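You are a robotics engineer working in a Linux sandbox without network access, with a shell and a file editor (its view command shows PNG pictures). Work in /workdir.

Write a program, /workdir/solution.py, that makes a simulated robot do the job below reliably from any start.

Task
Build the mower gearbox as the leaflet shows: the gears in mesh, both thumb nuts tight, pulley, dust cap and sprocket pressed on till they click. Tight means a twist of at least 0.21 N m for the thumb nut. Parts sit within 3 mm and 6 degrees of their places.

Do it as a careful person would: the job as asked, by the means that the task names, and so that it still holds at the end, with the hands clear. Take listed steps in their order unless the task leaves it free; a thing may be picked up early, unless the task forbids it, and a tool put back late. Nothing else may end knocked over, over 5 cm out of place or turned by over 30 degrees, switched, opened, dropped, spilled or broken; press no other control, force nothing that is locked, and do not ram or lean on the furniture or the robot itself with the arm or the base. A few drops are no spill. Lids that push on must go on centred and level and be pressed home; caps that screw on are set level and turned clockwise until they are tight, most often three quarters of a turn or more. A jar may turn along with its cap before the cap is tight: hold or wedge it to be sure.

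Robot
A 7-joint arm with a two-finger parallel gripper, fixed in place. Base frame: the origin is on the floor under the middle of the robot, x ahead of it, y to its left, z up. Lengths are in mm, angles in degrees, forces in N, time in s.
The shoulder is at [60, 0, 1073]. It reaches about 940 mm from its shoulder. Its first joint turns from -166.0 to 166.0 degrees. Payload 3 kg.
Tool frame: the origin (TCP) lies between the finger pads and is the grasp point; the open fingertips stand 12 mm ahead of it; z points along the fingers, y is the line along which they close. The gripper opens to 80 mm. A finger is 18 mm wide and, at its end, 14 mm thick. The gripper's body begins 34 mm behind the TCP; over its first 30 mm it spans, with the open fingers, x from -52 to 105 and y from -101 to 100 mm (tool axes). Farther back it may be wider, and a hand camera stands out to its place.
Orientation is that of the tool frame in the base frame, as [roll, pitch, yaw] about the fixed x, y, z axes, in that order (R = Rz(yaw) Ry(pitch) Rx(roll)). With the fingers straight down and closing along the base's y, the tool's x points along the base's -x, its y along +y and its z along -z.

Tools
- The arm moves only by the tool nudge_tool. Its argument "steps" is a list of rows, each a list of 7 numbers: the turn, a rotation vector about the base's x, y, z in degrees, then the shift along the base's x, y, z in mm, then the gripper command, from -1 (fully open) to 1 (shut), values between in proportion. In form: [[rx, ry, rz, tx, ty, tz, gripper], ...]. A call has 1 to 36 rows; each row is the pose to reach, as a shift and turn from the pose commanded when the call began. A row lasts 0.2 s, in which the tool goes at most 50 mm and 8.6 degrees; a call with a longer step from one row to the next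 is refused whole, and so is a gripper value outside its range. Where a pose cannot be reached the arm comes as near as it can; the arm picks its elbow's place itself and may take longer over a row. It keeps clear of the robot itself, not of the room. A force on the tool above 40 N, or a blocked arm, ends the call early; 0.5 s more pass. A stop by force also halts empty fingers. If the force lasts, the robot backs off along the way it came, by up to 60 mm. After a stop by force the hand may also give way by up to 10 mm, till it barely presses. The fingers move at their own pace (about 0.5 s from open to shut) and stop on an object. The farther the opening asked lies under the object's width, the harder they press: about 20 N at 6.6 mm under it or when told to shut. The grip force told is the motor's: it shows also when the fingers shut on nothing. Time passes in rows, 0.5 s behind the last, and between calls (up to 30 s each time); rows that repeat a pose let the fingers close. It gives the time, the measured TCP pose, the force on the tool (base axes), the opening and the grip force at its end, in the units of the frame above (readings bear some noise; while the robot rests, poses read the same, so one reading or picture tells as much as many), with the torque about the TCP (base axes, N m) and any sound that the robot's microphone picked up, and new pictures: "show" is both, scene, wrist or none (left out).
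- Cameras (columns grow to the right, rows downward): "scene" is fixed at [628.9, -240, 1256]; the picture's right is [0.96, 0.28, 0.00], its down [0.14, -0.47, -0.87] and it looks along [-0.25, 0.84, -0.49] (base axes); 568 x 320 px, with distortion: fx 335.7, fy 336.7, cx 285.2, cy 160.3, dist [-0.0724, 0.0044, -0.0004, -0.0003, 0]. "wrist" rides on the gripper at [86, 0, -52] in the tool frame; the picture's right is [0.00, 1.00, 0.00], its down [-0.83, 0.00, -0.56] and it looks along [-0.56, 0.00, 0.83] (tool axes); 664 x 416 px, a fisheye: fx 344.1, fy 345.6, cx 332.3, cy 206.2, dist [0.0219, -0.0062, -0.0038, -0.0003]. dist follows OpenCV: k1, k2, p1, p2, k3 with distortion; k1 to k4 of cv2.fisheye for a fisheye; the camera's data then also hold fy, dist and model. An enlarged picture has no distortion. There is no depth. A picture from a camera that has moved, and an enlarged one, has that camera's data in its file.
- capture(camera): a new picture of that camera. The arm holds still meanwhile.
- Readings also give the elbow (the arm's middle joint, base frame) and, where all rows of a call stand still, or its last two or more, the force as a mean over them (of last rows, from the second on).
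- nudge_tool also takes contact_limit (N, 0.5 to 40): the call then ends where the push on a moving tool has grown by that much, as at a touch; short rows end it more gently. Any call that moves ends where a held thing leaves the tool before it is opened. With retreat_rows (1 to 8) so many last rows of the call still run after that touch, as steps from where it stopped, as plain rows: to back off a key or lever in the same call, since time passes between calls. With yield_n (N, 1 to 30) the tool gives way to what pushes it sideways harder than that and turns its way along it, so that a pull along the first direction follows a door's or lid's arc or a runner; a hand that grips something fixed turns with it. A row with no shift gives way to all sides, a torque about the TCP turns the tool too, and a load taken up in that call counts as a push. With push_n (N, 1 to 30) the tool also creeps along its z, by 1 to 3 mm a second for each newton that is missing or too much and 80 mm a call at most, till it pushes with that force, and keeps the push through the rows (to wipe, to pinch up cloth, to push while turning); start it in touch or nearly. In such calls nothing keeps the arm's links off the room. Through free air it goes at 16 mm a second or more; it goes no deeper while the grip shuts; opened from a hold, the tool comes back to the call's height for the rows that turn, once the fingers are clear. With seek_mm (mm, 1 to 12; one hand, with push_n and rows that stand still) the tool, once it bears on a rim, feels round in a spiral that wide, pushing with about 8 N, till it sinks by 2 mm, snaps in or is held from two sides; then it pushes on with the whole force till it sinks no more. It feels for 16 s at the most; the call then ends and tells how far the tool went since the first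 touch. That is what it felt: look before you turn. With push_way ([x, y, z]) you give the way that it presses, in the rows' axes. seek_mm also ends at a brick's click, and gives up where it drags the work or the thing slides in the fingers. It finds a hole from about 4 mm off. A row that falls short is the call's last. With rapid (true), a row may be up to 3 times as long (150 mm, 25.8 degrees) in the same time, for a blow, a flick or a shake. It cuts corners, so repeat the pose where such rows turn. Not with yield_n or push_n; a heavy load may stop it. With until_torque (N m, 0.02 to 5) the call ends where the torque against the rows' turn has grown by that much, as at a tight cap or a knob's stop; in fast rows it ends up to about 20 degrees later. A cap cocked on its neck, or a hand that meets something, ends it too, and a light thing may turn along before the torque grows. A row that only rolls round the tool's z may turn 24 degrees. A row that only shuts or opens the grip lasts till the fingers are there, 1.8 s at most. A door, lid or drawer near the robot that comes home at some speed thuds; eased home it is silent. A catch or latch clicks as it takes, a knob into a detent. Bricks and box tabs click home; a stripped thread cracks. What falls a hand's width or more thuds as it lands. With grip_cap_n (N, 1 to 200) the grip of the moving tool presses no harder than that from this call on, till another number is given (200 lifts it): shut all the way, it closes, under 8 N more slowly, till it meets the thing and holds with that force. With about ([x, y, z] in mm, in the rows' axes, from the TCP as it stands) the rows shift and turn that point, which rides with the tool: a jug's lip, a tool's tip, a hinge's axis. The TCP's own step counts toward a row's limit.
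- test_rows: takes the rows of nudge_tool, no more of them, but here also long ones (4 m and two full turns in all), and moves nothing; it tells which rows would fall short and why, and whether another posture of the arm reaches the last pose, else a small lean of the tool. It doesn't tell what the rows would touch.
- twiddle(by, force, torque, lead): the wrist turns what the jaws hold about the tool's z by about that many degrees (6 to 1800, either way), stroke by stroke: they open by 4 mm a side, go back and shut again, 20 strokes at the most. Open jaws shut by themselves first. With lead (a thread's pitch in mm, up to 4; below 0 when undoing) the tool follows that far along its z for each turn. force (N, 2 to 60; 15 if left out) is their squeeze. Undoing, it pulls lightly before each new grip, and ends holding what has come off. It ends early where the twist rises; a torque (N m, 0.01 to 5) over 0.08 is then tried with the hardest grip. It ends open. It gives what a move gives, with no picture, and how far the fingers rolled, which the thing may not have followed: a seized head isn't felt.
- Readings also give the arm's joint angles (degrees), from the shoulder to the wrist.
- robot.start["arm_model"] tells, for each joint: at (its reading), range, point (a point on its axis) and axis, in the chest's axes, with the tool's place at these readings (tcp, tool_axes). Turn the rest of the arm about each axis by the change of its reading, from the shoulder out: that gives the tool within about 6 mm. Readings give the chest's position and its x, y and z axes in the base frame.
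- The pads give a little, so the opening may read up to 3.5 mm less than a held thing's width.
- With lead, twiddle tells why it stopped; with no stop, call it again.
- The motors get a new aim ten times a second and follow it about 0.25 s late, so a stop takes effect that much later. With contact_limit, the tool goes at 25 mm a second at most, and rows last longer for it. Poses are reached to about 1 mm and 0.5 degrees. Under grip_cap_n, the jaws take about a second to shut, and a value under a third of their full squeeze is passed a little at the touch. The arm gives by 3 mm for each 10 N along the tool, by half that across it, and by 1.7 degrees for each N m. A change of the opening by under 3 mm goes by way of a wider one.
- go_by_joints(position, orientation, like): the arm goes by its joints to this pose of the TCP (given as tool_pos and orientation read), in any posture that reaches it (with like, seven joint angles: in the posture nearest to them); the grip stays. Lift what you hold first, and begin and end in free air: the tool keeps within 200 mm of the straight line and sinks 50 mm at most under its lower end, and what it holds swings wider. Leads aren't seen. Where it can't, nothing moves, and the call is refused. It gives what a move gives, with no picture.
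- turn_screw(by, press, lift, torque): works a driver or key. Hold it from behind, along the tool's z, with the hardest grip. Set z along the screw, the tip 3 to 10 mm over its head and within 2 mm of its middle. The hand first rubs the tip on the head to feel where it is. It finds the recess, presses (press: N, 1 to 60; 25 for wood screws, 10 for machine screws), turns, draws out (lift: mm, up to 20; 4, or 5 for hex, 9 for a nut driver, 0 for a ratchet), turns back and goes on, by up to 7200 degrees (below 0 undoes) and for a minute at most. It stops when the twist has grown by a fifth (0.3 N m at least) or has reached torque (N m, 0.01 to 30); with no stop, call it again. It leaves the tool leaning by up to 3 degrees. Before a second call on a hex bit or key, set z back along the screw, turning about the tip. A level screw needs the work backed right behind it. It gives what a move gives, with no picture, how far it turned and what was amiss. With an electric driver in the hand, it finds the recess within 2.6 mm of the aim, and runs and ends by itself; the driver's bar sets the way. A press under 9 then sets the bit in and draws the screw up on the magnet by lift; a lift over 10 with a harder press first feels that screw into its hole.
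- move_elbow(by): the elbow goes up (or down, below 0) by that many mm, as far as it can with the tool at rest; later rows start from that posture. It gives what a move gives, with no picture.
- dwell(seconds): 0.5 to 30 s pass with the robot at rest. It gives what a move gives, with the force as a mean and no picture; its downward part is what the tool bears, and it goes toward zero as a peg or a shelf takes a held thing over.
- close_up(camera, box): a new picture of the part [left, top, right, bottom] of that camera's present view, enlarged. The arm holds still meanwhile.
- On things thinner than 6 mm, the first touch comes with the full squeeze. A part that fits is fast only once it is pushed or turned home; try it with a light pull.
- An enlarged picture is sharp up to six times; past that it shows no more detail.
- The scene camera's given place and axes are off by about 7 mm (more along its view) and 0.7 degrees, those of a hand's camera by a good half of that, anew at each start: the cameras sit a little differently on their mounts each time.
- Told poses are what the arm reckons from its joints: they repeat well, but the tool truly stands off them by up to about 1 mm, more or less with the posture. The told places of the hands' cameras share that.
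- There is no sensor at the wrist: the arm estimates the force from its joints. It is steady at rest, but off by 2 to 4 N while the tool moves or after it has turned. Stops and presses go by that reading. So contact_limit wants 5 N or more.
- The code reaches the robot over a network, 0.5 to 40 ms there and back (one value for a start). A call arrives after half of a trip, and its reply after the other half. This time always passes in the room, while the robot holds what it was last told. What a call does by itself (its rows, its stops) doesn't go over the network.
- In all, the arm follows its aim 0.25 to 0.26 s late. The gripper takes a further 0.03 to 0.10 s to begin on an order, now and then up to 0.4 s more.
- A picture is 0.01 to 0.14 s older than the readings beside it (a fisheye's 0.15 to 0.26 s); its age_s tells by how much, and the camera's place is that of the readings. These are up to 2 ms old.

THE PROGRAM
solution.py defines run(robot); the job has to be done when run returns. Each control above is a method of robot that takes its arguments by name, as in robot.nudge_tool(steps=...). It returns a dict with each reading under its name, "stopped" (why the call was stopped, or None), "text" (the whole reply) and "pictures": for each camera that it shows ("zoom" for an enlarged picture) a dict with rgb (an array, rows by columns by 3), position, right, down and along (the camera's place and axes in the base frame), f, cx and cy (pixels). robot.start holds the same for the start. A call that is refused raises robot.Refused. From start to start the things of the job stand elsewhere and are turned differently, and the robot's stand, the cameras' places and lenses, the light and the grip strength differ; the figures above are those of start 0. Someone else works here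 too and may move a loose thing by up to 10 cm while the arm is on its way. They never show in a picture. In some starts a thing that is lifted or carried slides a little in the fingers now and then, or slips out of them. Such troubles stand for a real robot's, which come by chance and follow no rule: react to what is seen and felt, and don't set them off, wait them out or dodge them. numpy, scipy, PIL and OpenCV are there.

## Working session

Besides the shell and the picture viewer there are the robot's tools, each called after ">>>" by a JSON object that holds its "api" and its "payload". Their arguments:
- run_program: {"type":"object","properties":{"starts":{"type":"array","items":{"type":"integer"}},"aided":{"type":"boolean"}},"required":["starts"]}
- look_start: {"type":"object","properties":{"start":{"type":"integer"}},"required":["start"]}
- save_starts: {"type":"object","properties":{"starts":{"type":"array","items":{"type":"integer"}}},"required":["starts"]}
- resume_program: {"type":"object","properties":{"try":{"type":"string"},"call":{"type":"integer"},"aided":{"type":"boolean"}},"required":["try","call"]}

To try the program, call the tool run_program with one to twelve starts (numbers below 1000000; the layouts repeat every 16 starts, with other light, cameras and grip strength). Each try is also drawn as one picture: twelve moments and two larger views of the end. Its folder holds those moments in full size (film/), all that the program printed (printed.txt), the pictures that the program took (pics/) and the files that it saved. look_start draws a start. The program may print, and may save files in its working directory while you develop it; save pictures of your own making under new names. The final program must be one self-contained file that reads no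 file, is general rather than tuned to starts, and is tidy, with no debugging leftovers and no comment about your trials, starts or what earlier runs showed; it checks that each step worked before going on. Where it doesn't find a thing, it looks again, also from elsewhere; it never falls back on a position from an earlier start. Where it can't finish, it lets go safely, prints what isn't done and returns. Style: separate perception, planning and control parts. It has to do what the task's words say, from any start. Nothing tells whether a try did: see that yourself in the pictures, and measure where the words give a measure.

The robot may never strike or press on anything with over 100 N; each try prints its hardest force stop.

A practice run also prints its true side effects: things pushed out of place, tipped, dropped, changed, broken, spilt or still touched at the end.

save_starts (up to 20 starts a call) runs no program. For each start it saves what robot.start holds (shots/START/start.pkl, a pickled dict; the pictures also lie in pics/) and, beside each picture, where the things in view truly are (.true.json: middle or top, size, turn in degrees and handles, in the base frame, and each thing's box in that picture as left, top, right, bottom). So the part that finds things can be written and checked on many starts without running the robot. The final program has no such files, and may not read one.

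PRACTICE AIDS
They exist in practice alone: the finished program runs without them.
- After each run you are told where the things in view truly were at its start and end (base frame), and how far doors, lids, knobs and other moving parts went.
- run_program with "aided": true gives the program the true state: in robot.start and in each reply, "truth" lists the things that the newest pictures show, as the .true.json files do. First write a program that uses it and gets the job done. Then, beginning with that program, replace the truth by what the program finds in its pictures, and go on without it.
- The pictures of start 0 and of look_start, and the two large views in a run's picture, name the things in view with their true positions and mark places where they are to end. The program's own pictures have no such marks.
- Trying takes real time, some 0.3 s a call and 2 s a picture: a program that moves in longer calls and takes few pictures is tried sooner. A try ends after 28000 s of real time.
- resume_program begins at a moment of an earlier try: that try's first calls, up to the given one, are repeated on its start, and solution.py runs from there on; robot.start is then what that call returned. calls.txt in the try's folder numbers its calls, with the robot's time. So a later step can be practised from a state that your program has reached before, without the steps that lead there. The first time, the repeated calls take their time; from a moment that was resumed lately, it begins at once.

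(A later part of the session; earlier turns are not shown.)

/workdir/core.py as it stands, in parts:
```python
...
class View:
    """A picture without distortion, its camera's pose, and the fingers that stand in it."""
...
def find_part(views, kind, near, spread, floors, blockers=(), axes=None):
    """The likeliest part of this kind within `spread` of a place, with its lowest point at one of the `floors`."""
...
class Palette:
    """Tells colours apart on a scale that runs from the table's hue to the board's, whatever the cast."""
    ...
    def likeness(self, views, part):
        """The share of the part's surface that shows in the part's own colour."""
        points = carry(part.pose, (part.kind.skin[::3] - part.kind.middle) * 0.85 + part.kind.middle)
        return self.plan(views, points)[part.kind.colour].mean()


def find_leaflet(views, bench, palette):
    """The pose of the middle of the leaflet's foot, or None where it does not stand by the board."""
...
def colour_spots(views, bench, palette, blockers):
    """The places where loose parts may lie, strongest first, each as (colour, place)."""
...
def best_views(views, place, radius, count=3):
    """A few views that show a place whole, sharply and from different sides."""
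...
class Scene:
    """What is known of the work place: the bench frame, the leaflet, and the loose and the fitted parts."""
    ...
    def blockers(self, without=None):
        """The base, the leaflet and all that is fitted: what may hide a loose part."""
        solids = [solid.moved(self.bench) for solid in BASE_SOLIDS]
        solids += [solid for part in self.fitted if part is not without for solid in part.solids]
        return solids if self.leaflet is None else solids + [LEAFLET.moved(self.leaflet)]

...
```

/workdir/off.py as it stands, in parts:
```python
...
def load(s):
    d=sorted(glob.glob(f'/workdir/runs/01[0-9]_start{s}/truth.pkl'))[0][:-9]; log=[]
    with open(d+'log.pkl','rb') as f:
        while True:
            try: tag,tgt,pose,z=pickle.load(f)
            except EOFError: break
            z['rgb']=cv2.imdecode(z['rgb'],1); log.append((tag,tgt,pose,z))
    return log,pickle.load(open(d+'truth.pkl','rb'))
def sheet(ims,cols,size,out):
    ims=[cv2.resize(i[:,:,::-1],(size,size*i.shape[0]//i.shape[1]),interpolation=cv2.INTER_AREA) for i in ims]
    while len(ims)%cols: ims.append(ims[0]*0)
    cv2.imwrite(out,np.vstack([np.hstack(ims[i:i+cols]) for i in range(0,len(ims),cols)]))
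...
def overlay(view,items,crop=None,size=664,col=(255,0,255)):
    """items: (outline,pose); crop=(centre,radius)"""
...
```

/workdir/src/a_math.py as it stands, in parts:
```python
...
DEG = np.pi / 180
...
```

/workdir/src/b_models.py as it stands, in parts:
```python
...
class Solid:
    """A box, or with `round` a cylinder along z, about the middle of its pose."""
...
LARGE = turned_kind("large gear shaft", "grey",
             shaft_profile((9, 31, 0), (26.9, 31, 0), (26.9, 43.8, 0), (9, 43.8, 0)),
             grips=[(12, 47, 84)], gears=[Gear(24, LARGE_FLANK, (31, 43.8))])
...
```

```bash
cd /workdir && cat src/c4_survey.py src/c5_scene.py src/d1_kin.py src/d2_paths.py
```

```text
def plan_grid(x, y, pitch, z=0.0):
    """Points of a level grid, in rows along x."""
    xs, ys = np.meshgrid(np.arange(x[0], x[1] + 1, pitch), np.arange(y[0], y[1] + 1, pitch))
    return np.stack([xs, ys, np.full(xs.shape, z)], -1).astype(float)


def placed_grid(pose, grid):
    return grid @ pose[:3, :3].T + pose[:3, 3]


class Palette:
    """Tells colours apart on a scale that runs from the table's hue to the board's, whatever the cast."""

    COLOURS = ("brass", "yellow", "red", "grey", "green", "paper")

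    def __init__(self, views, bench):
        def hue_at(x, z):
            points = carry(bench, np.vstack([plan_grid(x, (-190, 90), 8, z).reshape(-1, 3) * (side, 1, 1)
                                             for side in (-1, 1)]))
            return np.median(np.vstack([view.tones(view.project(points), 1.5)[view.shows(points)]
                                        for view in views]), axis=0)[1:]

        self.table = hue_at((380, 460), TABLE_Z)
        span = hue_at((160, 340), 0) - self.table
        self.scale = np.array([span, (-span[1], span[0])]) / (span @ span)

    def shares(self, view, points):
        """How much the picture shows each of the colours at these points."""
        hue = view.tones(view.project(points), 1.5)[..., 1:]
        warm, purple = np.moveaxis((hue - self.table) @ self.scale.T, -1, 0)
        tinted = ramp(purple, 0.07, 0.17) * ramp(-purple, -1.0, -0.8)
        return np.stack([ramp(warm, 1.3, 1.6) * ramp(-abs(purple + 0.1), -0.7, -0.5),
                         ramp(warm, 1.6, 2.0) * ramp(-purple, 0.6, 0.9),
                         ramp(purple, 1.0, 1.4),
                         tinted * ramp(-warm, -0.5, -0.25),
                         ramp(-purple, 0.3, 0.6) * ramp(-warm, -1.2, -0.9),
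                         tinted], -1)

    def plan(self, views, points):
        """The colours at these points, as the mean over the views that show them."""
        total, count = np.zeros(points.shape[:-1] + (len(self.COLOURS),)), np.zeros(points.shape[:-1])
        for view in views:
            seen = view.covers(points)
            seen[seen] = view.shows(points[seen])
            if seen.any():
                total[seen] += self.shares(view, points[seen])
                count += seen
        return dict(zip(self.COLOURS, np.moveaxis(total / np.maximum(count, 1)[..., None], -1, 0)))

    def likeness(self, views, part):
        """The share of the part's surface that shows in the part's own colour."""
        points = carry(part.pose, (part.kind.skin[::3] - part.kind.middle) * 0.85 + part.kind.middle)
        return self.plan(views, points)[part.kind.colour].mean()


def find_leaflet(views, bench, palette):
    """The pose of the middle of the leaflet's foot, or None where it does not stand by the board."""
    pitch, half = 4.0, 240
    grid = plan_grid((-700, 700), (-100, 560), pitch, TABLE_Z)
    paper = palette.plan(views, placed_grid(bench, grid))["paper"] * (grid[..., 1] > 110)
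    best, found = 0.25, None
    for heading in np.arange(-30, 31) * DEG:
        x, y, _ = np.moveaxis(plan_grid((-half, half), (-half, half), pitch) @ turn(heading * UP), -1, 0)
        inside = (abs(x) < LEAFLET_WIDTH / 2) & (y > 0) & (y < 28)
        before = (abs(x) < LEAFLET_WIDTH / 2 + 24) & (abs(y) < 28) & ~inside
        pattern = inside / inside.sum() - before / before.sum()
        _, value, _, (column, row) = cv2.minMaxLoc(cv2.matchTemplate(np.float32(paper), np.float32(pattern), cv2.TM_CCORR))
        if value > best:
            best, found = value, bench @ pose_of(turn(heading * UP), grid[row, column] + (half, half, 0))
    return found


def belt_end(views, bench, palette):
    """The sign of x at the end of the base that bears the yellow label."""
    grid = plan_grid((-100, 100), (-40, 40), 2.0, 8)
    colours = palette.plan(views, placed_grid(bench, grid))
    return 1.0 if ((colours["yellow"] + colours["brass"]) * grid[..., 0] * (abs(grid[..., 1]) > 22)).sum() > 0 else -1.0


def colour_spots(views, bench, palette, blockers):
    """The places where loose parts may lie, strongest first, each as (colour, place)."""
    pitch = 3.0
    grid = plan_grid(*WORK_AREA, pitch)
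    grid[..., 2] = 12 + np.where(BOARD.distance(grid) < 5, 0, TABLE_Z)
    points = placed_grid(bench, grid)
    free = np.min([solid.distance(points) for solid in blockers], axis=0) > 6
    colours = palette.plan(views, points)
    colours["grey"] *= ramp(grid[..., 1], TABLE_EDGE_Y - 9, TABLE_EDGE_Y + 9)
    spots = []
    for colour in {kind.colour for kind in STOCK}:
        density = ndimage.gaussian_filter(colours[colour] * free, (14 if colour == "yellow" else 7) / pitch)
        peaks = (density == ndimage.maximum_filter(density, 9)) & (density > 0.12)
        spots += [(value, colour, place) for value, place in zip(density[peaks], points[peaks])]
    return [spot[1:] for spot in sorted(spots, key=lambda spot: -spot[0])]


def best_views(views, place, radius, count=3):
    """A few views that show a place whole, sharply and from different sides."""
    corners = place + radius * np.vstack([np.eye(3), -np.eye(3)[:2]])
    rated = [(view.shows(corners).mean() ** 3 / view.grain_at(place), view) for view in views if view.covers(place)]
    chosen = []
    while rated and len(chosen) < count:
        rated.sort(key=lambda pair: pair[0] * min(
            [angle_between(pair[1].eye - place, view.eye - place) for view in chosen] + [0.6]))
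        chosen.append(rated.pop()[1])
    return chosen


def recognise(views, palette, kinds, near, floors, blockers=(), axes=None):
    """The part, of one of these kinds, that best explains what the views show near a place; or None."""
    found = [find_part(views, kind, near, 6 + 0.6 * kind.size, floors, blockers, axes) for kind in kinds]
    found = [part for part in found if part and part.support > 0.42
             and not part.overlaps(blockers) and palette.likeness(views, part) > 0.2]
    return max(found, key=lambda part: part.evidence, default=None)


def find_loose_parts(views, bench, palette, wanted, known, blockers):
    """Parts of the `wanted` kinds (a list, with repeats) that the views show, apart from the `known` ones."""
    floors = bench[2, 3] + np.arange(TABLE_Z - 2, 5, 2.0)
    spots = colour_spots(views, bench, palette, blockers)
    found = []
    for axes, allowance in ((np.array([UP, -UP]), 40), (None, 14)):
        for colour, place in spots:
            sure = [part for part in found if part.support > 0.6]
            kinds = [kind for kind in STOCK
                     if kind.colour == colour and sum(part.kind is kind for part in sure) < wanted.count(kind)]
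            explained = any(part.kind.colour == colour and part.distance(place) < 8 for part in sure + known)
            some = best_views(views, place, 30) if kinds and allowance and not explained else []
            if len(some) > 1:
                allowance -= 1
                part = recognise(some, palette, kinds, place, floors, blockers, axes)
                found = best_of(found + [part] * bool(part), wanted, known)
    return found


def best_of(parts, wanted, known):
    """The best attested of these parts that do not overlap and are not more than are wanted."""
    kept = []
    for part in sorted(parts, key=lambda part: -part.evidence):
        spare = sum(other.kind is part.kind for other in kept) < wanted.count(part.kind)
        if spare and not any(part.overlaps(other.solids) or other.overlaps(part.solids) for other in kept + known
                             if np.linalg.norm(part.middle - other.middle) < part.kind.size + other.kind.size):
            kept.append(part)
    return kept


@dataclass
class Scene:
    """What is known of the work place: the bench frame, the leaflet, and the loose and the fitted parts."""

    bench: np.ndarray
    leaflet: np.ndarray = None
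    loose: list = field(default_factory=list)
    fitted: list = field(default_factory=list)

    def place(self, x, y, z):
        """A pose on the bench, with the bench's axes."""
        return self.bench @ pose_of(position=(x, y, z))

    @property
    def floors(self):
        """The heights at which a loose part's lowest point may lie."""
        return self.bench[2, 3] + np.arange(TABLE_Z - 2, 5, 2.0)

    def blockers(self, without=None):
        """The base, the leaflet and all that is fitted: what may hide a loose part."""
        solids = [solid.moved(self.bench) for solid in BASE_SOLIDS]
        solids += [solid for part in self.fitted if part is not without for solid in part.solids]
        return solids if self.leaflet is None else solids + [LEAFLET.moved(self.leaflet)]

    def obstacles(self, without=None):
        solids = [solid.moved(self.bench) for solid in FIXTURES + FENCES] + self.blockers(without)
        return solids + [solid for part in self.loose if part is not without for solid in part.solids]

# =============================================================================
# Planning
# =============================================================================

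class Kinematics:
    """Where the arm's links are at given joint angles, and the angles for a pose of the tool."""

    REST = np.radians([0, 20, 0, 110, 0, 65, 0])
    STIFFNESS = np.array([0, 0, 1, 0, 0.1, 0, 0])
    MARGIN = np.radians([5, 5, 5, 6, 5, 6, 8])

    def __init__(self, start):
        model = start["arm_model"]
        chest = pose_of(np.array(start["chest axes"]).T, start["chest position"])
        self.at = np.radians(model["at"])
        self.low, self.high = np.radians(model["range"]).T + [self.MARGIN, -self.MARGIN]
        self.points = carry(chest, model["point"])
        self.axes = unit(np.array(model["axis"]) @ chest[:3, :3].T)
        self.tool = pose_of(Rotation.from_euler("xyz", start["orientation"], degrees=True).as_matrix(),
                            start["tool_pos"])
        self.shoulder = self.points[0]

    def forward(self, angles):
        """For rows of joint angles: the tool's poses, and a point on each joint's axis and that axis."""
        chain, points, axes = np.tile(np.eye(4), (len(angles), 1, 1)), [], []
        for point, axis, angle in zip(self.points, self.axes, (angles - self.at).T):
            points.append(carry(chain, point))
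            axes.append(chain[:, :3, :3] @ axis)
            rotation = turn(np.outer(angle, axis))
            chain = chain @ pose_of(rotation, point - rotation @ point)
        return chain @ self.tool, np.stack(points, 1), np.stack(axes, 1)

    def solve(self, poses, seed=None):
        """Elbow-up joint angles for each pose, and whether they reach it."""
        if seed is None:
            angles = np.tile(self.REST, (len(poses), 1))
            angles[:, 0] = heading_of(poses[:, :3, 3] - 150 * poses[:, :3, 2] - self.shoulder)
            middle = (self.low[6] + self.high[6]) / 2
            roll = angles[:, 0] - heading_of(poses[:, :3, 1]) + np.pi / 2
            angles[:, 6] = middle + wrapped(roll - middle)
        else:
            angles = np.array(np.broadcast_to(seed, (len(poses), 7)))
        for step in range(30):
            tool, points, axes = self.forward(angles)
            error = np.c_[(poses[:, :3, 3] - tool[:, :3, 3]) / 300,
                          turn_vector(poses[:, :3, :3] @ np.swapaxes(tool[:, :3, :3], 1, 2))]
            jacobian = np.concatenate([np.cross(axes, tool[:, None, :3, 3] - points) / 300, axes], axis=2)
            pull = self.STIFFNESS * (self.REST - angles) * (0.3 if step < 18 and seed is None else 0)
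            wanted = error - np.einsum("nji,nj->ni", jacobian, pull)
            pinned = (angles <= self.low) | (angles >= self.high)
            free = jacobian * np.where(pinned, 0.02 if step % 3 else 1, 1)[..., None]
            normal = np.swapaxes(free, 1, 2) @ jacobian + 2e-3 * np.eye(6)
            change = pull + (free @ np.linalg.solve(normal, wanted[..., None]))[..., 0]
            change /= np.maximum(1, np.abs(change).max(1, keepdims=True) / 0.4)
            angles = np.clip(angles + change, self.low, self.high)
        reached = (np.linalg.norm(error[:, :3], axis=1) < 1 / 300) & (np.linalg.norm(error[:, 3:], axis=1) < 0.3 * DEG)
        return angles, reached & (angles[:, 3] > 36 * DEG)



class Terrain:
    """How high things stand over each spot of the table, also with them grown sideways by some margins."""

    PITCH = 1.5
    AREA = ((-720, 720), (-420, 480))
    MARGINS = (0.7, 2.2, 4.5, 9.0, 18.0, 36.0, 66.0)
    GAP = 0.7

    def __init__(self, scene, without=None):
        self.to_bench = inverse(scene.bench)
        self.corner = np.array(self.AREA)[:, 0]
        grid = plan_grid(*self.AREA, self.PITCH, 1000)
        heights = np.float32(np.where(grid[..., 1] > TABLE_EDGE_Y, TABLE_Z, -150))
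        for solid in scene.obstacles(without):
            solid = solid.moved(self.to_bench)
            reach = (np.abs(solid.pose[:3, :3]) @ solid.half)[:2] + self.PITCH
            (left, top), (right, bottom) = (self._cells(solid.pose[:2, 3] + side * reach) for side in (-1, 1))
            window = np.s_[top:bottom + 1, left:right + 1]
            enter, leave = solid.crossing(grid[window], -UP)
            heights[window] = np.maximum(heights[window], np.where(enter < leave, 1000 - enter, -150))
        self.maps, grown = [], 0
        for margin in self.MARGINS:
            cells = int(np.ceil(margin / self.PITCH)) - grown
            heights = cv2.dilate(heights, cv2.getStructuringElement(cv2.MORPH_ELLIPSE, (2 * cells + 1,) * 2))
            self.maps.append(heights)
            grown += cells

    def _cells(self, points):
        limit = np.ptp(self.AREA, axis=1) / self.PITCH
        return np.clip((points[..., :2] - self.corner) / self.PITCH + 0.5, 0, limit).astype(np.int32)

    def headroom(self, points, level):
        """How far points lie over what stands within the margin of that level."""
        points = points @ self.to_bench[:3, :3].T + self.to_bench[:3, 3]
        cells = self._cells(points)
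        return points[..., 2] - self.maps[level][cells[..., 1], cells[..., 0]]

    def room(self, poses, points, levels=5):
        """For each pose of a body: how many of the margins its points keep, 0 where they touch."""
        kept, left = np.zeros(len(poses), int), np.arange(len(poses))
        for level in range(levels):
            chunks = np.array_split(left, len(left) * len(points) // 200000 + 1)
            left = np.concatenate([chunk[(self.headroom(carry(poses[chunk], points), level) > self.GAP).all(-1)]
                                   for chunk in chunks])
            kept[left] += 1
        return kept


@lru_cache
def hand_points(opening, coarse=False):
    """Points on the hand and its fingers, in the tool frame."""
    body = [Solid(solid.pose, solid.half + 1.5, solid.round).skin(200 if coarse else 8) for solid in HAND_BODY]
    return np.vstack(body + [solid.skin(200 if coarse else 5) for solid in finger_solids(opening)])


def hand_with(held, opening):
    """Points on the hand and on the part that it holds, given as (kind, its pose in the tool frame)."""
    points = hand_points(round(opening))
    return points if held is None else np.vstack([points, carry(held[1], held[0].skin)])


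def postures(kinematics, terrain, poses, seed=None):
    """Joint angles for each pose, and how awkward they are: infinite where the arm cannot stand so."""
    angles, reached = kinematics.solve(poses, seed)
    joints = kinematics.forward(angles)[1]
    links = np.stack([joints[:, 5], joints[:, 6], 0.7 * joints[:, 5] + 0.3 * joints[:, 3]], 1)
    clear = (terrain.headroom(links, -1) > 68).all(1)
    spare = np.minimum(angles - kinematics.low, kinematics.high - angles).min(1)
    awkward = 2 * ramp(-spare, -15 * DEG, 0) + 2 * ramp(-angles[:, 3], -55 * DEG, -36 * DEG)
    return angles, np.where(reached & clear, awkward + 0.1 * abs(angles[:, 6]), np.inf)


def plan_route(kinematics, terrain, start, angles, goal, goal_angles, body):
    """The lowest safe swing of the joints from over one pose to over another: both its ends, and the last angles."""
    floor = -terrain.to_bench[2, 3]
    inward = [-unit((pose[:3, 3] - kinematics.shoulder) * (1, 1, 0)) for pose in (start, goal)]
    for height, drawn_in in itertools.product((60, 120, 160, 200, 260, 320), (0, 60, 140)):
        ends = np.array([shifted(pose, UP * max(0, floor + height - pose[2, 3]) + way * drawn_in * is_far)
                         for pose, way, is_far in zip((start, goal), inward, np.array([angles, goal_angles])[:, 3] < 1.2)])
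        solved, reached = kinematics.solve(ends, np.array([angles, goal_angles]))
        sweep = kinematics.forward(np.linspace(*solved, 4 + int(np.abs(solved[1] - solved[0]).max() / 0.06)))[0]
        leads = np.array([shifted(pose, share * (end[:3, 3] - pose[:3, 3]))
                          for pose, end in zip((start, goal), ends) for share in (0.25, 0.5, 0.75)])
        if (reached.all() and (terrain.headroom(carry(sweep, body[::2]), 4) > 22).all()
                and terrain.room(leads, body, 1).all()):
            return ends[0], ends[1], solved[1]
    return None


def plan_looks(kinematics, terrain, target, heading, slant, distance, body, unlike=None):
    """Poses (with joint angles) from which the camera sees a target, the nearest to the wanted view first."""
    turns, tips = (grid.ravel() * DEG for grid in np.meshgrid(np.arange(-180, 180, 20), (-20, -10, 0, 10, 20)))
    headings, slants = heading + turns, slant + tips
    eyes = target + distance * (level(headings) * np.sin(slants)[:, None] + UP * np.cos(slants)[:, None])
    rotations = tool_rotation(headings, CAMERA_SLANT - VIEW_RISE - slants)
    poses = pose_of(rotations, eyes - rotations @ CAMERA_PLACE)
    angles, awkward = postures(kinematics, terrain, poses)
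    cost = (abs(turns) + 3 * abs(tips)) / DEG / 30 + awkward
    cost[(terrain.headroom(carry(poses, body[::2]), 4) < 25).any(1)] = np.inf
    if unlike is not None:
        cost += 10 * (angle_between(eyes - target, unlike - target) < 25 * DEG)
    return [(poses[k], angles[k]) for k in np.argsort(cost)[:4] if np.isfinite(cost[k])]
```

```bash
cd /workdir && cat src/e1_arm.py src/e2_mover.py src/e3_scout.py dev1.py build.py off.py
```

```text
# =============================================================================
# Control
# =============================================================================

class Arm:
    """The robot's calls, in terms of poses of the tool."""

    ROWS = 36
    ROW_TURN = 8 * DEG

    def __init__(self, robot):
        self.robot, self.reading = robot, robot.start
        self.aim, self.opening = self.pose, FULL_OPENING

    @property
    def pose(self):
        rotation = Rotation.from_euler("xyz", self.reading["orientation"], degrees=True)
        return pose_of(rotation.as_matrix(), self.reading["tool_pos"])

    @property
    def angles(self):
        return np.radians(self.reading["joint angles"])

    @property
    def width(self):
        return self.reading["grip_width"]

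    @property
    def force(self):
        return np.array(self.reading.get("mean force") or self.reading["ft_force"], float)

    def move(self, *poses, opening=None, stride=30.0, rest=0, **options):
        """Goes through the poses in straight lines, then stands for `rest` rows; False where it was stopped."""
        self.opening = self.opening if opening is None else min(opening, FULL_OPENING)
        path = []
        for start, end in zip((self.aim, *poses), poses):
            vector, shift = turn_vector(end[:3, :3] @ start[:3, :3].T), end[:3, 3] - start[:3, 3]
            count = int(np.ceil(max(np.linalg.norm(shift) / stride, np.linalg.norm(vector) / self.ROW_TURN, 1)))
            path += [pose_of(turn(k / count * vector) @ start[:3, :3], start[:3, 3] + k / count * shift)
                     for k in range(1, count + 1)]
        path += [path[-1] if path else self.aim] * rest
        return all(self._rows(path[k:k + self.ROWS], options) for k in range(0, len(path), self.ROWS))

    def _rows(self, path, options):
        rows = [[*np.degrees(turn_vector(pose[:3, :3] @ self.aim[:3, :3].T)), *(pose[:3, 3] - self.aim[:3, 3]),
                 1 - 2 * self.opening / FULL_OPENING] for pose in path]
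        self.reading = self.robot.nudge_tool(steps=np.round(rows, 4).tolist(), **options)
        whole = not self.reading["stopped"] and "fell short" not in self.reading["text"]
        self.aim = path[-1] if whole and "push_n" not in options else self.pose
        return whole

    def swing_to(self, pose, angles):
        """Goes by the joints to a pose in free air; False where it does not get there."""
        orientation = Rotation.from_matrix(pose[:3, :3]).as_euler("xyz", degrees=True)
        try:
            self.reading = self.robot.go_by_joints(position=pose[:3, 3].tolist(), orientation=orientation.tolist(),
                                                   like=np.degrees(angles).tolist())
        except self.robot.Refused:
            return False
        arrived = np.linalg.norm(self.pose[:3, 3] - pose[:3, 3]) < 3
        self.aim = pose if arrived else self.pose
        return arrived

    def settle(self):
        self.reading = self.robot.dwell(seconds=0.5)

    def picture(self, camera, box):
        return self.robot.close_up(camera=camera, box=[int(round(edge)) for edge in box])["pictures"]["zoom"]


class Trouble(Exception):
    """A step did not work."""


class Mover:
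    """Takes the hand safely from place to place, and takes pictures with it."""

    def __init__(self, robot):
        self.arm = Arm(robot)
        self.kinematics = Kinematics(robot.start)
        self.lens = robot.start["pictures"]["wrist"]
        self.mount = np.eye(4)
        self.held = None

    @property
    def body(self):
        return hand_with(self.held, self.arm.opening)

    def travel(self, terrain, goal, angles):
        """Goes to a pose over the things on the table; False where there is no way."""
        arm = self.arm
        if self._is_hop(terrain, goal, angles):
            return arm.move(goal)
        route = plan_route(self.kinematics, terrain, arm.aim, arm.angles, goal, angles, self.body)
        if route is None:
            return False
        rise, arrival, arrival_angles = route
        if not np.allclose(rise, arm.aim, atol=1):
            arm.move(rise)
        return arm.swing_to(arrival, arrival_angles) and (np.allclose(arrival, goal, atol=0.01) or arm.move(goal))

    def _is_hop(self, terrain, goal, angles):
        start = self.arm.aim
        if np.abs(angles - self.arm.angles).max() > 25 * DEG or not np.allclose(start[:3, :3], goal[:3, :3], atol=0.05):
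            return False
        line = shifted(start, np.linspace(0, 1, 12)[:, None] * (goal[:3, 3] - start[:3, 3]))
        return bool((terrain.headroom(carry(line, self.body), 3) > 10).all())

    def snap(self, target, radius):
        """A view from where the hand stands, enlarged to show `radius` round the target."""
        self.arm.settle()
        ray = carry(inverse(self.arm.pose @ CAMERA_POSE), target)
        middle = self.lens["f"] * angle_between(ray, UP) * unit(ray[:2]) + (self.lens["cx"], self.lens["cy"])
        size = np.array(self.lens["rgb"].shape[1::-1])
        half = int(np.clip(self.lens["f"] * np.arctan(radius / np.linalg.norm(ray)), 40, size[1] / 2))
        middle = np.clip(np.round(middle), half, size - half)
        picture = self.arm.picture("wrist", [*(middle - half), *(middle + half)])
        view = View.of(picture, [solid.moved(self.arm.pose) for solid in finger_solids(self.arm.width)])
        view.camera = view.camera @ self.mount
        return view

    def look(self, terrain, target, heading, slant, distance, radius, unlike=None):
        """A view of the target from about the wanted side, or None where the arm cannot get one."""
        for pose, angles in plan_looks(self.kinematics, terrain, target, heading, slant, distance, self.body, unlike):
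            if self.travel(terrain, pose, angles):
                return self.snap(target, radius)
        return None


class Scout:
    """Looks round and keeps the scene up to date."""

    def __init__(self, mover):
        self.mover = mover
        self.scene, self.palette, self.belt_side = None, None, -1.0

    def look(self, terrain, place, heading, slant, distance, radius, unlike=None):
        """As `Mover.look`, with the heading in the bench frame and the angles in degrees; a list of up to one view."""
        heading = heading * DEG + heading_of(self.scene.bench[:3, 0])
        view = self.mover.look(terrain, place, heading, slant * DEG, distance, radius, unlike)
        return [] if view is None else [view]

    def explore(self):
        """Finds the bench, calibrates the hand camera on the gearbox's base and finds the parts."""
        views = self._find_base()
        views += self._sweep()
        bores = carry(self.scene.bench, [(x, 0, BASE_TOP) for x in BORE_XS])
        self._calibrate([view for view in views if view.shows(bores).all()], views, 5)
        scene = self.scene
        self.palette = Palette(views, scene.bench)
        self.belt_side = belt_end(views, scene.bench, self.palette)
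        scene.leaflet = find_leaflet(views, scene.bench, self.palette)
        scene.loose = [Part(BRIDGE, scene.place(*BRIDGE_REST))]
        self._take_stock(views)

    def _find_base(self):
        arm = self.mover.arm
        wide = [View.of(arm.picture(camera, [0, 0, *picture["rgb"].shape[1::-1]]))
                for camera, picture in arm.robot.start["pictures"].items()]
        for attempt in range(3):
            self.scene = Scene(find_bench(wide, (700, 760, 820))[0])
            self.scene.leaflet = self.scene.place(0, 150, TABLE_Z)
            views = []
            for sides, spread in (([(-90, 12, 340), (-50, 35, 330), (-130, 35, 330)], 60),
                                  ([(-170, 26, 205), (-90, 26, 205), (-10, 26, 205)], 8)):
                terrain, middle = Terrain(self.scene), carry(self.scene.bench, BASE_TOP * UP)
                views += [view for side in sides for view in self.look(terrain, middle, *side, 150)]
                if len(views) < 2 or self._calibrate(views, views, spread) < 0.45:
                    break
            else:
                return views
            wide += views
        raise Trouble("the gearbox's base was not found")

    def _calibrate(self, base_views, views, spread):
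        """Corrects the camera's mount and the bench frame where the base is clearly seen; tells how clearly."""
        change, bench = calibrate(base_views, self.scene.bench, spread)
        corrected = [replace(view, camera=view.camera @ change) for view in base_views]
        support = edge_support(corrected, BASE_FINE, bench)[0]
        if support >= 0.45:
            self.mover.mount, self.scene.bench = self.mover.mount @ change, bench
            for view in views:
                view.camera = view.camera @ change
        return support

    def _sweep(self, heading=-90, slant=12):
        terrain, xs = Terrain(self.scene), (-360, -180, 0, 180, 360)
        places = [(x, y, 0) for y, way in ((-190, 1), (-40, -1), (110, 1)) for x in xs[::way]]
        return [view for place in carry(self.scene.bench, places)
                for view in self.look(terrain, place, heading, slant, 340, 175)]

    def missing(self):
        known = [part.kind for part in self.scene.loose + self.scene.fitted]
        return [kind for kind, count in STOCK.items() for _ in range(count - known.count(kind))]

    def _take_stock(self, views):
        scene = self.scene
        blockers = scene.blockers() + [solid for part in scene.loose if part.kind is BRIDGE for solid in part.solids]
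        scene.loose += find_loose_parts(views, scene.bench, self.palette, self.missing(), scene.loose, blockers)

import pickle,time
def run(robot):
    m=Mover(robot); sc=Scout(m); keep=[]
    old=Scout._take_stock
    def hook(self,views):
        pickle.dump(dict(views=[(cv2.imencode('.png',v.rgb)[1],v.camera,v.lens,[(f.pose,f.half) for f in v.fingers]) for v in views],bench=self.scene.bench,mount=m.mount),open('survey.pkl','wb')); old(self,views)
    Scout._take_stock=hook
    t=time.process_time(); sc.explore()
    print(sc.scene.bench[:3,3].round(1),m.mount[:3,3].round(1),(turn_vector(m.mount[:3,:3])*1e3).round(1),[k.name for k in sc.missing()],np.sort([p.support for p in sc.scene.loose])[:4].round(2),round(time.process_time()-t))
import glob,sys
src=''.join(open(f).read() for f in sorted(glob.glob('/workdir/src/*.py')))
import re
src=re.sub(r'\n{4,}','\n\n\n',src).rstrip()+'\n'
open('/workdir/core.py','w').write(src)
if len(sys.argv)>1:
    open('/workdir/solution.py','w').write(src+(open(sys.argv[1]).read() if sys.argv[1]!='final' else ''))
from core import *
import pickle,json,time,glob
np.set_printoptions(suppress=True,precision=2,linewidth=200)
def undist(p):
    K=np.array([[p['f'],0,p['cx']],[0,p['fy'],p['cy']],[0,0,1]]); h,w=p['rgb'].shape[:2]; p=dict(p)
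    if p['model']=='fisheye':
        N=np.array([[220,0,332],[0,220,208],[0,0,1.]]); m=cv2.fisheye.initUndistortRectifyMap(K,p['dist'],np.eye(3),N,(w,h),cv2.CV_32FC1)
    else:
        N=K.copy(); N[1,1]=N[0,0]; m=cv2.initUndistortRectifyMap(K,p['dist'],np.eye(3),N,(w,h),cv2.CV_32FC1)
    p.update(rgb=cv2.remap(p['rgb'],*m,cv2.INTER_LINEAR),f=N[0,0],cx=N[0,2],cy=N[1,2]); return View.of(p)
def true_bench(s):
    th=[t for c in ('scene','wrist') for t in json.load(open(f'/workdir/shots/{s%16}/pics/000_{c}.true.json'))['things']]
    b=[t for t in th if t['name']=='bridge plate'][0]; R=turn(UP*b['yaw']*DEG); o=np.array(b['centre'])+150*R[:,1]; o[2]=754
    return pose_of(R,o)

def load(s):
    d=sorted(glob.glob(f'/workdir/runs/01[0-9]_start{s}/truth.pkl'))[0][:-9]; log=[]
    with open(d+'log.pkl','rb') as f:
        while True:
            try: tag,tgt,pose,z=pickle.load(f)
            except EOFError: break
            z['rgb']=cv2.imdecode(z['rgb'],1); log.append((tag,tgt,pose,z))
    return log,pickle.load(open(d+'truth.pkl','rb'))
def sheet(ims,cols,size,out):
    ims=[cv2.resize(i[:,:,::-1],(size,size*i.shape[0]//i.shape[1]),interpolation=cv2.INTER_AREA) for i in ims]
    while len(ims)%cols: ims.append(ims[0]*0)
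    cv2.imwrite(out,np.vstack([np.hstack(ims[i:i+cols]) for i in range(0,len(ims),cols)]))
def views_of(log,H=np.eye(4)):
    out=[]
    for tag,tgt,pose,z in log:
        v=View.of(z,[s.moved(pose) for s in finger_solids(80)] if tag!='scene' else [])
        if tag!='scene': v.camera=v.camera@H
        v.tag=tag; v.tgt=tgt; out.append(v)
    return out
def overlay(view,items,crop=None,size=664,col=(255,0,255)):
    """items: (outline,pose); crop=(centre,radius)"""
    im=view.rgb; A=np.eye(3)[:2]*size/im.shape[1]
    if crop is not None:
        c=view.project(crop[0]); r=crop[1]/view.grain_at(crop[0]); k=size/2/r; A=np.array([[k,0,size/2-k*c[0]],[0,k,size/2-k*c[1]]])
    im=cv2.warpAffine(im,A,(size,size),flags=cv2.INTER_CUBIC)
    for o,p in items:
        pts,al,s=o.seen_from(carry(inverse(p),view.eye)[None]); u=view.project(carry(p,pts[0][s[0]]))@A[:,:2].T+A[:,2]
        for x in u: cv2.circle(im,(int(x[0]*16),int(x[1]*16)),14,col,-1,cv2.LINE_AA,4)
    return im
STARTS=[1,2,3,7,8,10,12,13]
KIND={'flanged bush':BUSH,'pillar':PILLAR,'thumb nut':NUT,'dust cap':CAP,'belt pulley':PULLEY,'drive sprocket':SPROCKET,'pinion shaft':PINION,'double gear shaft':DOUBLE,'large gear shaft':LARGE}
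def softened(v,s): return cv2.GaussianBlur(v.rgb,(0,0),s)
```

>>> {"api": "run_program", "payload": {"starts": [8]}}

```text
start 8: the program ran to its end; ended at 70 s after 65 calls; force stops 0; side effects: none; picture: runs/012_start8/film.png
truly, at the start (base frame, mm): flanged bush middle [310.0, 354.0, 763.0], turned -112.0 degrees; flanged bush middle [250.0, 375.0, 749.0], turned 33.0 degrees; flanged bush middle [314.0, 295.0, 749.0], turned 120.0 degrees; flanged bush middle [489.0, 109.0, 749.0], turned -3.0 degrees; flanged bush middle [751.0, 404.0, 749.0], turned 93.0 degrees; flanged bush middle [675.0, 344.0, 763.0], turned -8.0 degrees; pinion shaft middle [381.0, 726.0, 782.0], turned 48.0 degrees; double gear shaft middle [254.0, 707.0, 796.0], turned -45.0 degrees; large gear shaft middle [130.0, 749.0, 773.0], turned -130.0 degrees; pillar middle [650.0, 485.0, 760.0], turned -54.0 degrees; pillar middle [559.0, 117.0, 774.0], turned -132.0 degrees; bridge plate middle [339.0, 396.0, 771.0], turned -45.0 degrees; thumb nut middle [508.0, 324.0, 764.0], turned 172.0 degrees; thumb nut middle [646.0, 422.0, 764.0], turned 151.0 degrees; belt pulley middle [655.0, 224.0, 764.0], turned -133.0 degrees; dust cap middle [401.0, 243.0, 750.0], turned 84.0 degrees
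truly, at the end (base frame, mm): flanged bush middle [310.0, 354.0, 763.0], turned -112.0 degrees; flanged bush middle [250.0, 375.0, 749.0], turned 33.0 degrees; flanged bush middle [314.0, 295.0, 749.0], turned 120.0 degrees; flanged bush middle [489.0, 109.0, 749.0], turned -3.0 degrees; flanged bush middle [751.0, 404.0, 749.0], turned 93.0 degrees; flanged bush middle [675.0, 344.0, 763.0], turned -8.0 degrees; pinion shaft middle [381.0, 726.0, 782.0], turned 48.0 degrees; double gear shaft middle [254.0, 707.0, 796.0], turned -45.0 degrees; large gear shaft middle [130.0, 749.0, 773.0], turned -130.0 degrees; pillar middle [650.0, 485.0, 760.0], turned -54.0 degrees; pillar middle [559.0, 117.0, 774.0], turned -132.0 degrees; bridge plate middle [339.0, 396.0, 771.0], turned -45.0 degrees; thumb nut middle [508.0, 324.0, 764.0], turned 172.0 degrees; thumb nut middle [646.0, 422.0, 764.0], turned 151.0 degrees; belt pulley middle [655.0, 224.0, 764.0], turned -133.0 degrees; dust cap middle [401.0, 243.0, 750.0], turned 84.0 degrees
[446.9 502.1 754. ] [  1.3   1.  -11.8] [-7.5  3.   2. ] ['large gear shaft'] [0.5  0.6  0.62 0.63] 39
```

View /workdir/runs/012_start8/film.png

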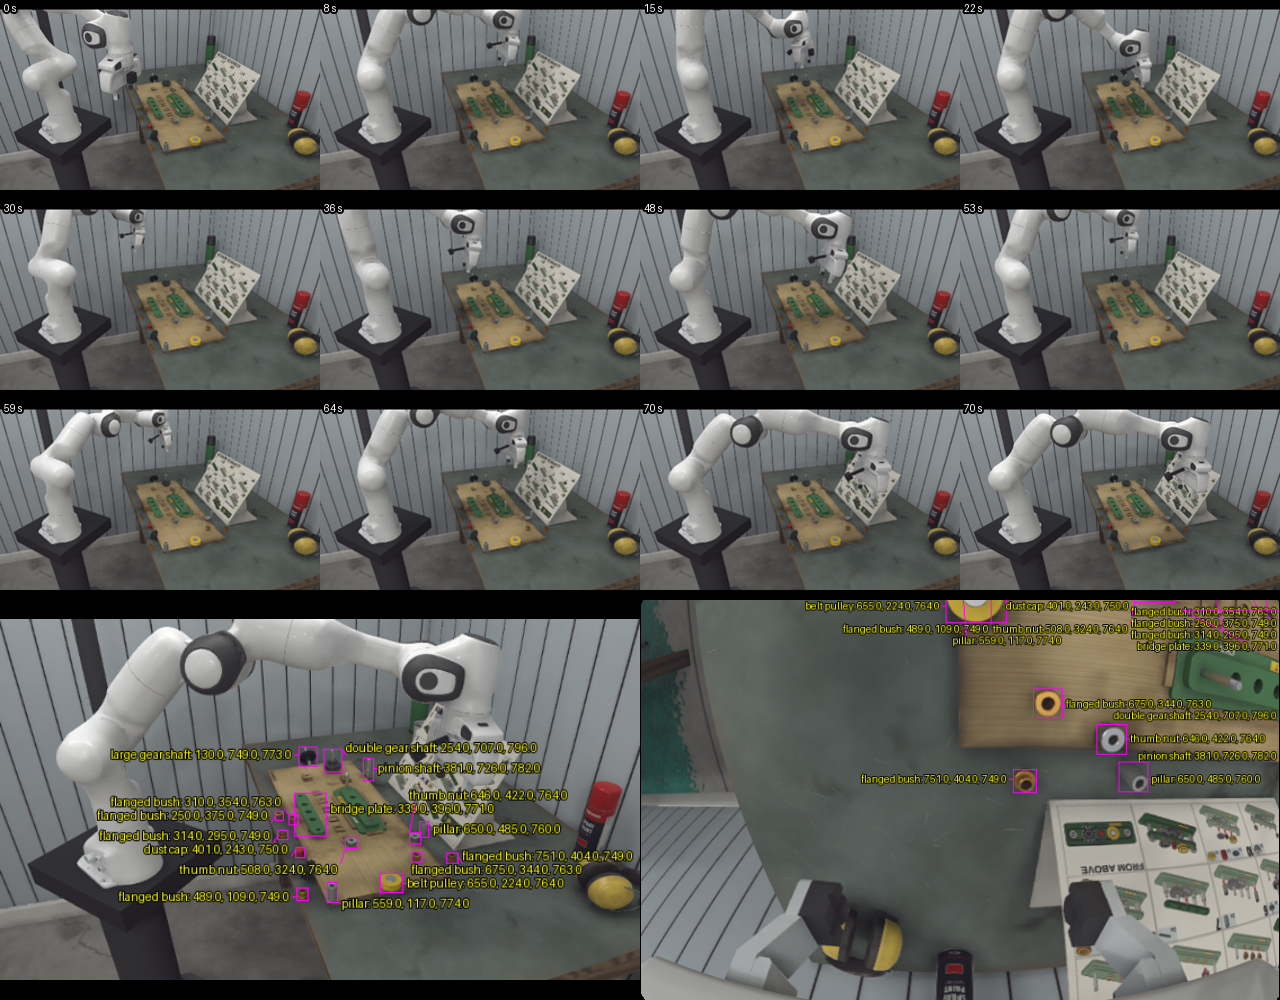

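```bash
cd /workdir && cat t11.py && ls runs/012_start8 && head -20 runs/012_start8/calls.txt | cut -c1-200
```

```text
from off import *
import sys
cal=pickle.load(open('v/cal.pkl','rb'))
for s in map(int,sys.argv[1:]):
    log,T=load(s); H,B=cal[s]; V=[v for v in views_of(log,H) if v.tag in('grid','cal')]; t=time.time()
    pal=Palette(V,B); L=find_leaflet(V,B,pal); l=inverse(B)@L; be=belt_end(V,B,pal); t1=time.time()
    bl=[x.moved(B) for x in BASE_SOLIDS]+[LEAFLET.moved(L),BRIDGE.solids[0].moved(B@pose_of(position=BRIDGE_REST))]
    sp=colour_spots(V,B,pal,bl); t2=time.time()
    P=find_loose_parts(V,B,pal,[k for k,n in STOCK.items() for _ in range(n)],[],bl)
    print(s,'leaf',l[:2,3],round(heading_of(l[:3,0])/DEG),be,'spots',len(sp),'found',len(P),np.round([t1-t,t2-t1,time.time()-t2]),'min',np.sort([p.support for p in P])[:4],flush=True)
    for th in T['truth']:
        if th['name'] not in KIND: continue
        k=KIND[th['name']]; c=[p for p in P if p.kind is k]; p=min(c,key=lambda p:np.linalg.norm(p.middle-th['centre']),default=None)
        if p is None: print('   MISSING',k.name,carry(inverse(B),th['centre']),th['tilt']); continue
        e=np.linalg.norm(p.middle-th['centre']); te=p.tilt/DEG; te=min(te,180-te) if k.ends_alike else te
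        if e>6 or abs(te-th['tilt'])>12: print('   BAD',k.name,carry(inverse(B),th['centre']),round(e),round(te),th['tilt'],round(p.support,2))
calls.txt
film
film.png
pics
printed.txt
solution.py
survey.pkl
1 0.0 s close_up
2 0.1 s close_up
3 7.7 s go_by_joints
4 8.7 s dwell
5 8.7 s close_up
6 10.8 s go_by_joints
7 11.8 s dwell
8 11.8 s close_up
9 15.0 s go_by_joints
10 16.1 s dwell
11 16.1 s close_up
12 18.1 s go_by_joints
13 19.1 s dwell
14 19.1 s close_up
15 21.8 s go_by_joints
16 22.8 s dwell
17 22.8 s close_up
18 25.4 s go_by_joints
19 26.4 s dwell
20 26.4 s close_up
```

```bash
cd /workdir && cat >> off.py <<'EOF'
def survey(run):
    d=pickle.load(open(glob.glob(f'/workdir/runs/{run}*/survey.pkl')[0],'rb'))
    V=[View(cv2.imdecode(r,1),c,l,[Solid(p,h) for p,h in f]) for r,c,l,f in d['views']]
    return V,d['bench'],d['mount']
def truth_of(s):
    th={}
    for c in ('scene','wrist'):
        for t in json.load(open(f'/workdir/shots/{s%16}/pics/000_{c}.true.json'))['things']: th[(t['name'],tuple(t['centre']))]=t
    return list(th.values())
EOF
cat > t13.py <<'EOF'
from off import *
V,B,H=survey('012_start8')
T=[t for t in truth_of(8) if t['name']=='large gear shaft'][0]; print(T)
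c=np.array(T['centre'],float)
some=best_views(V,c,30,6)
sheet([overlay(v,[],(c,80),400) for v in some],3,400,'v/a.png')
pal=Palette(V,B); L=find_leaflet(V,B,pal); sc=Scene(B,L)
sp=colour_spots(V,B,pal,sc.blockers())
print([(i,col,(p-c).round()) for i,(col,p) in enumerate(sp) if np.linalg.norm(p-c)<70],len(sp))
for col,p in sp:
    if np.linalg.norm(p-c)<70:
        q=find_part(best_views(V,p,30),LARGE,p,6+.6*LARGE.size,sc.floors,sc.blockers())
        print(None if q is None else (q.middle-c,q.tilt/DEG,q.support,pal.likeness(some,q)))
EOF
export OMP_NUM_THREADS=1 OPENBLAS_NUM_THREADS=1; timeout 200 python3 t13.py
```

```text
{'name': 'large gear shaft', 'centre': [130.0, 749.0, 773.0], 'size': [64.0, 64.0, 84.0], 'yaw': -130.0, 'tilt': 62, 'foot_top_z': [720.0, 826.0]}
[(1, 'grey', array([  8.,  -7., -21.]))] 58
(array([1.62, 0.23, 0.74]), np.float64(62.36217902583791), np.float64(0.38671938206782536), np.float64(0.9957734862277067))
```

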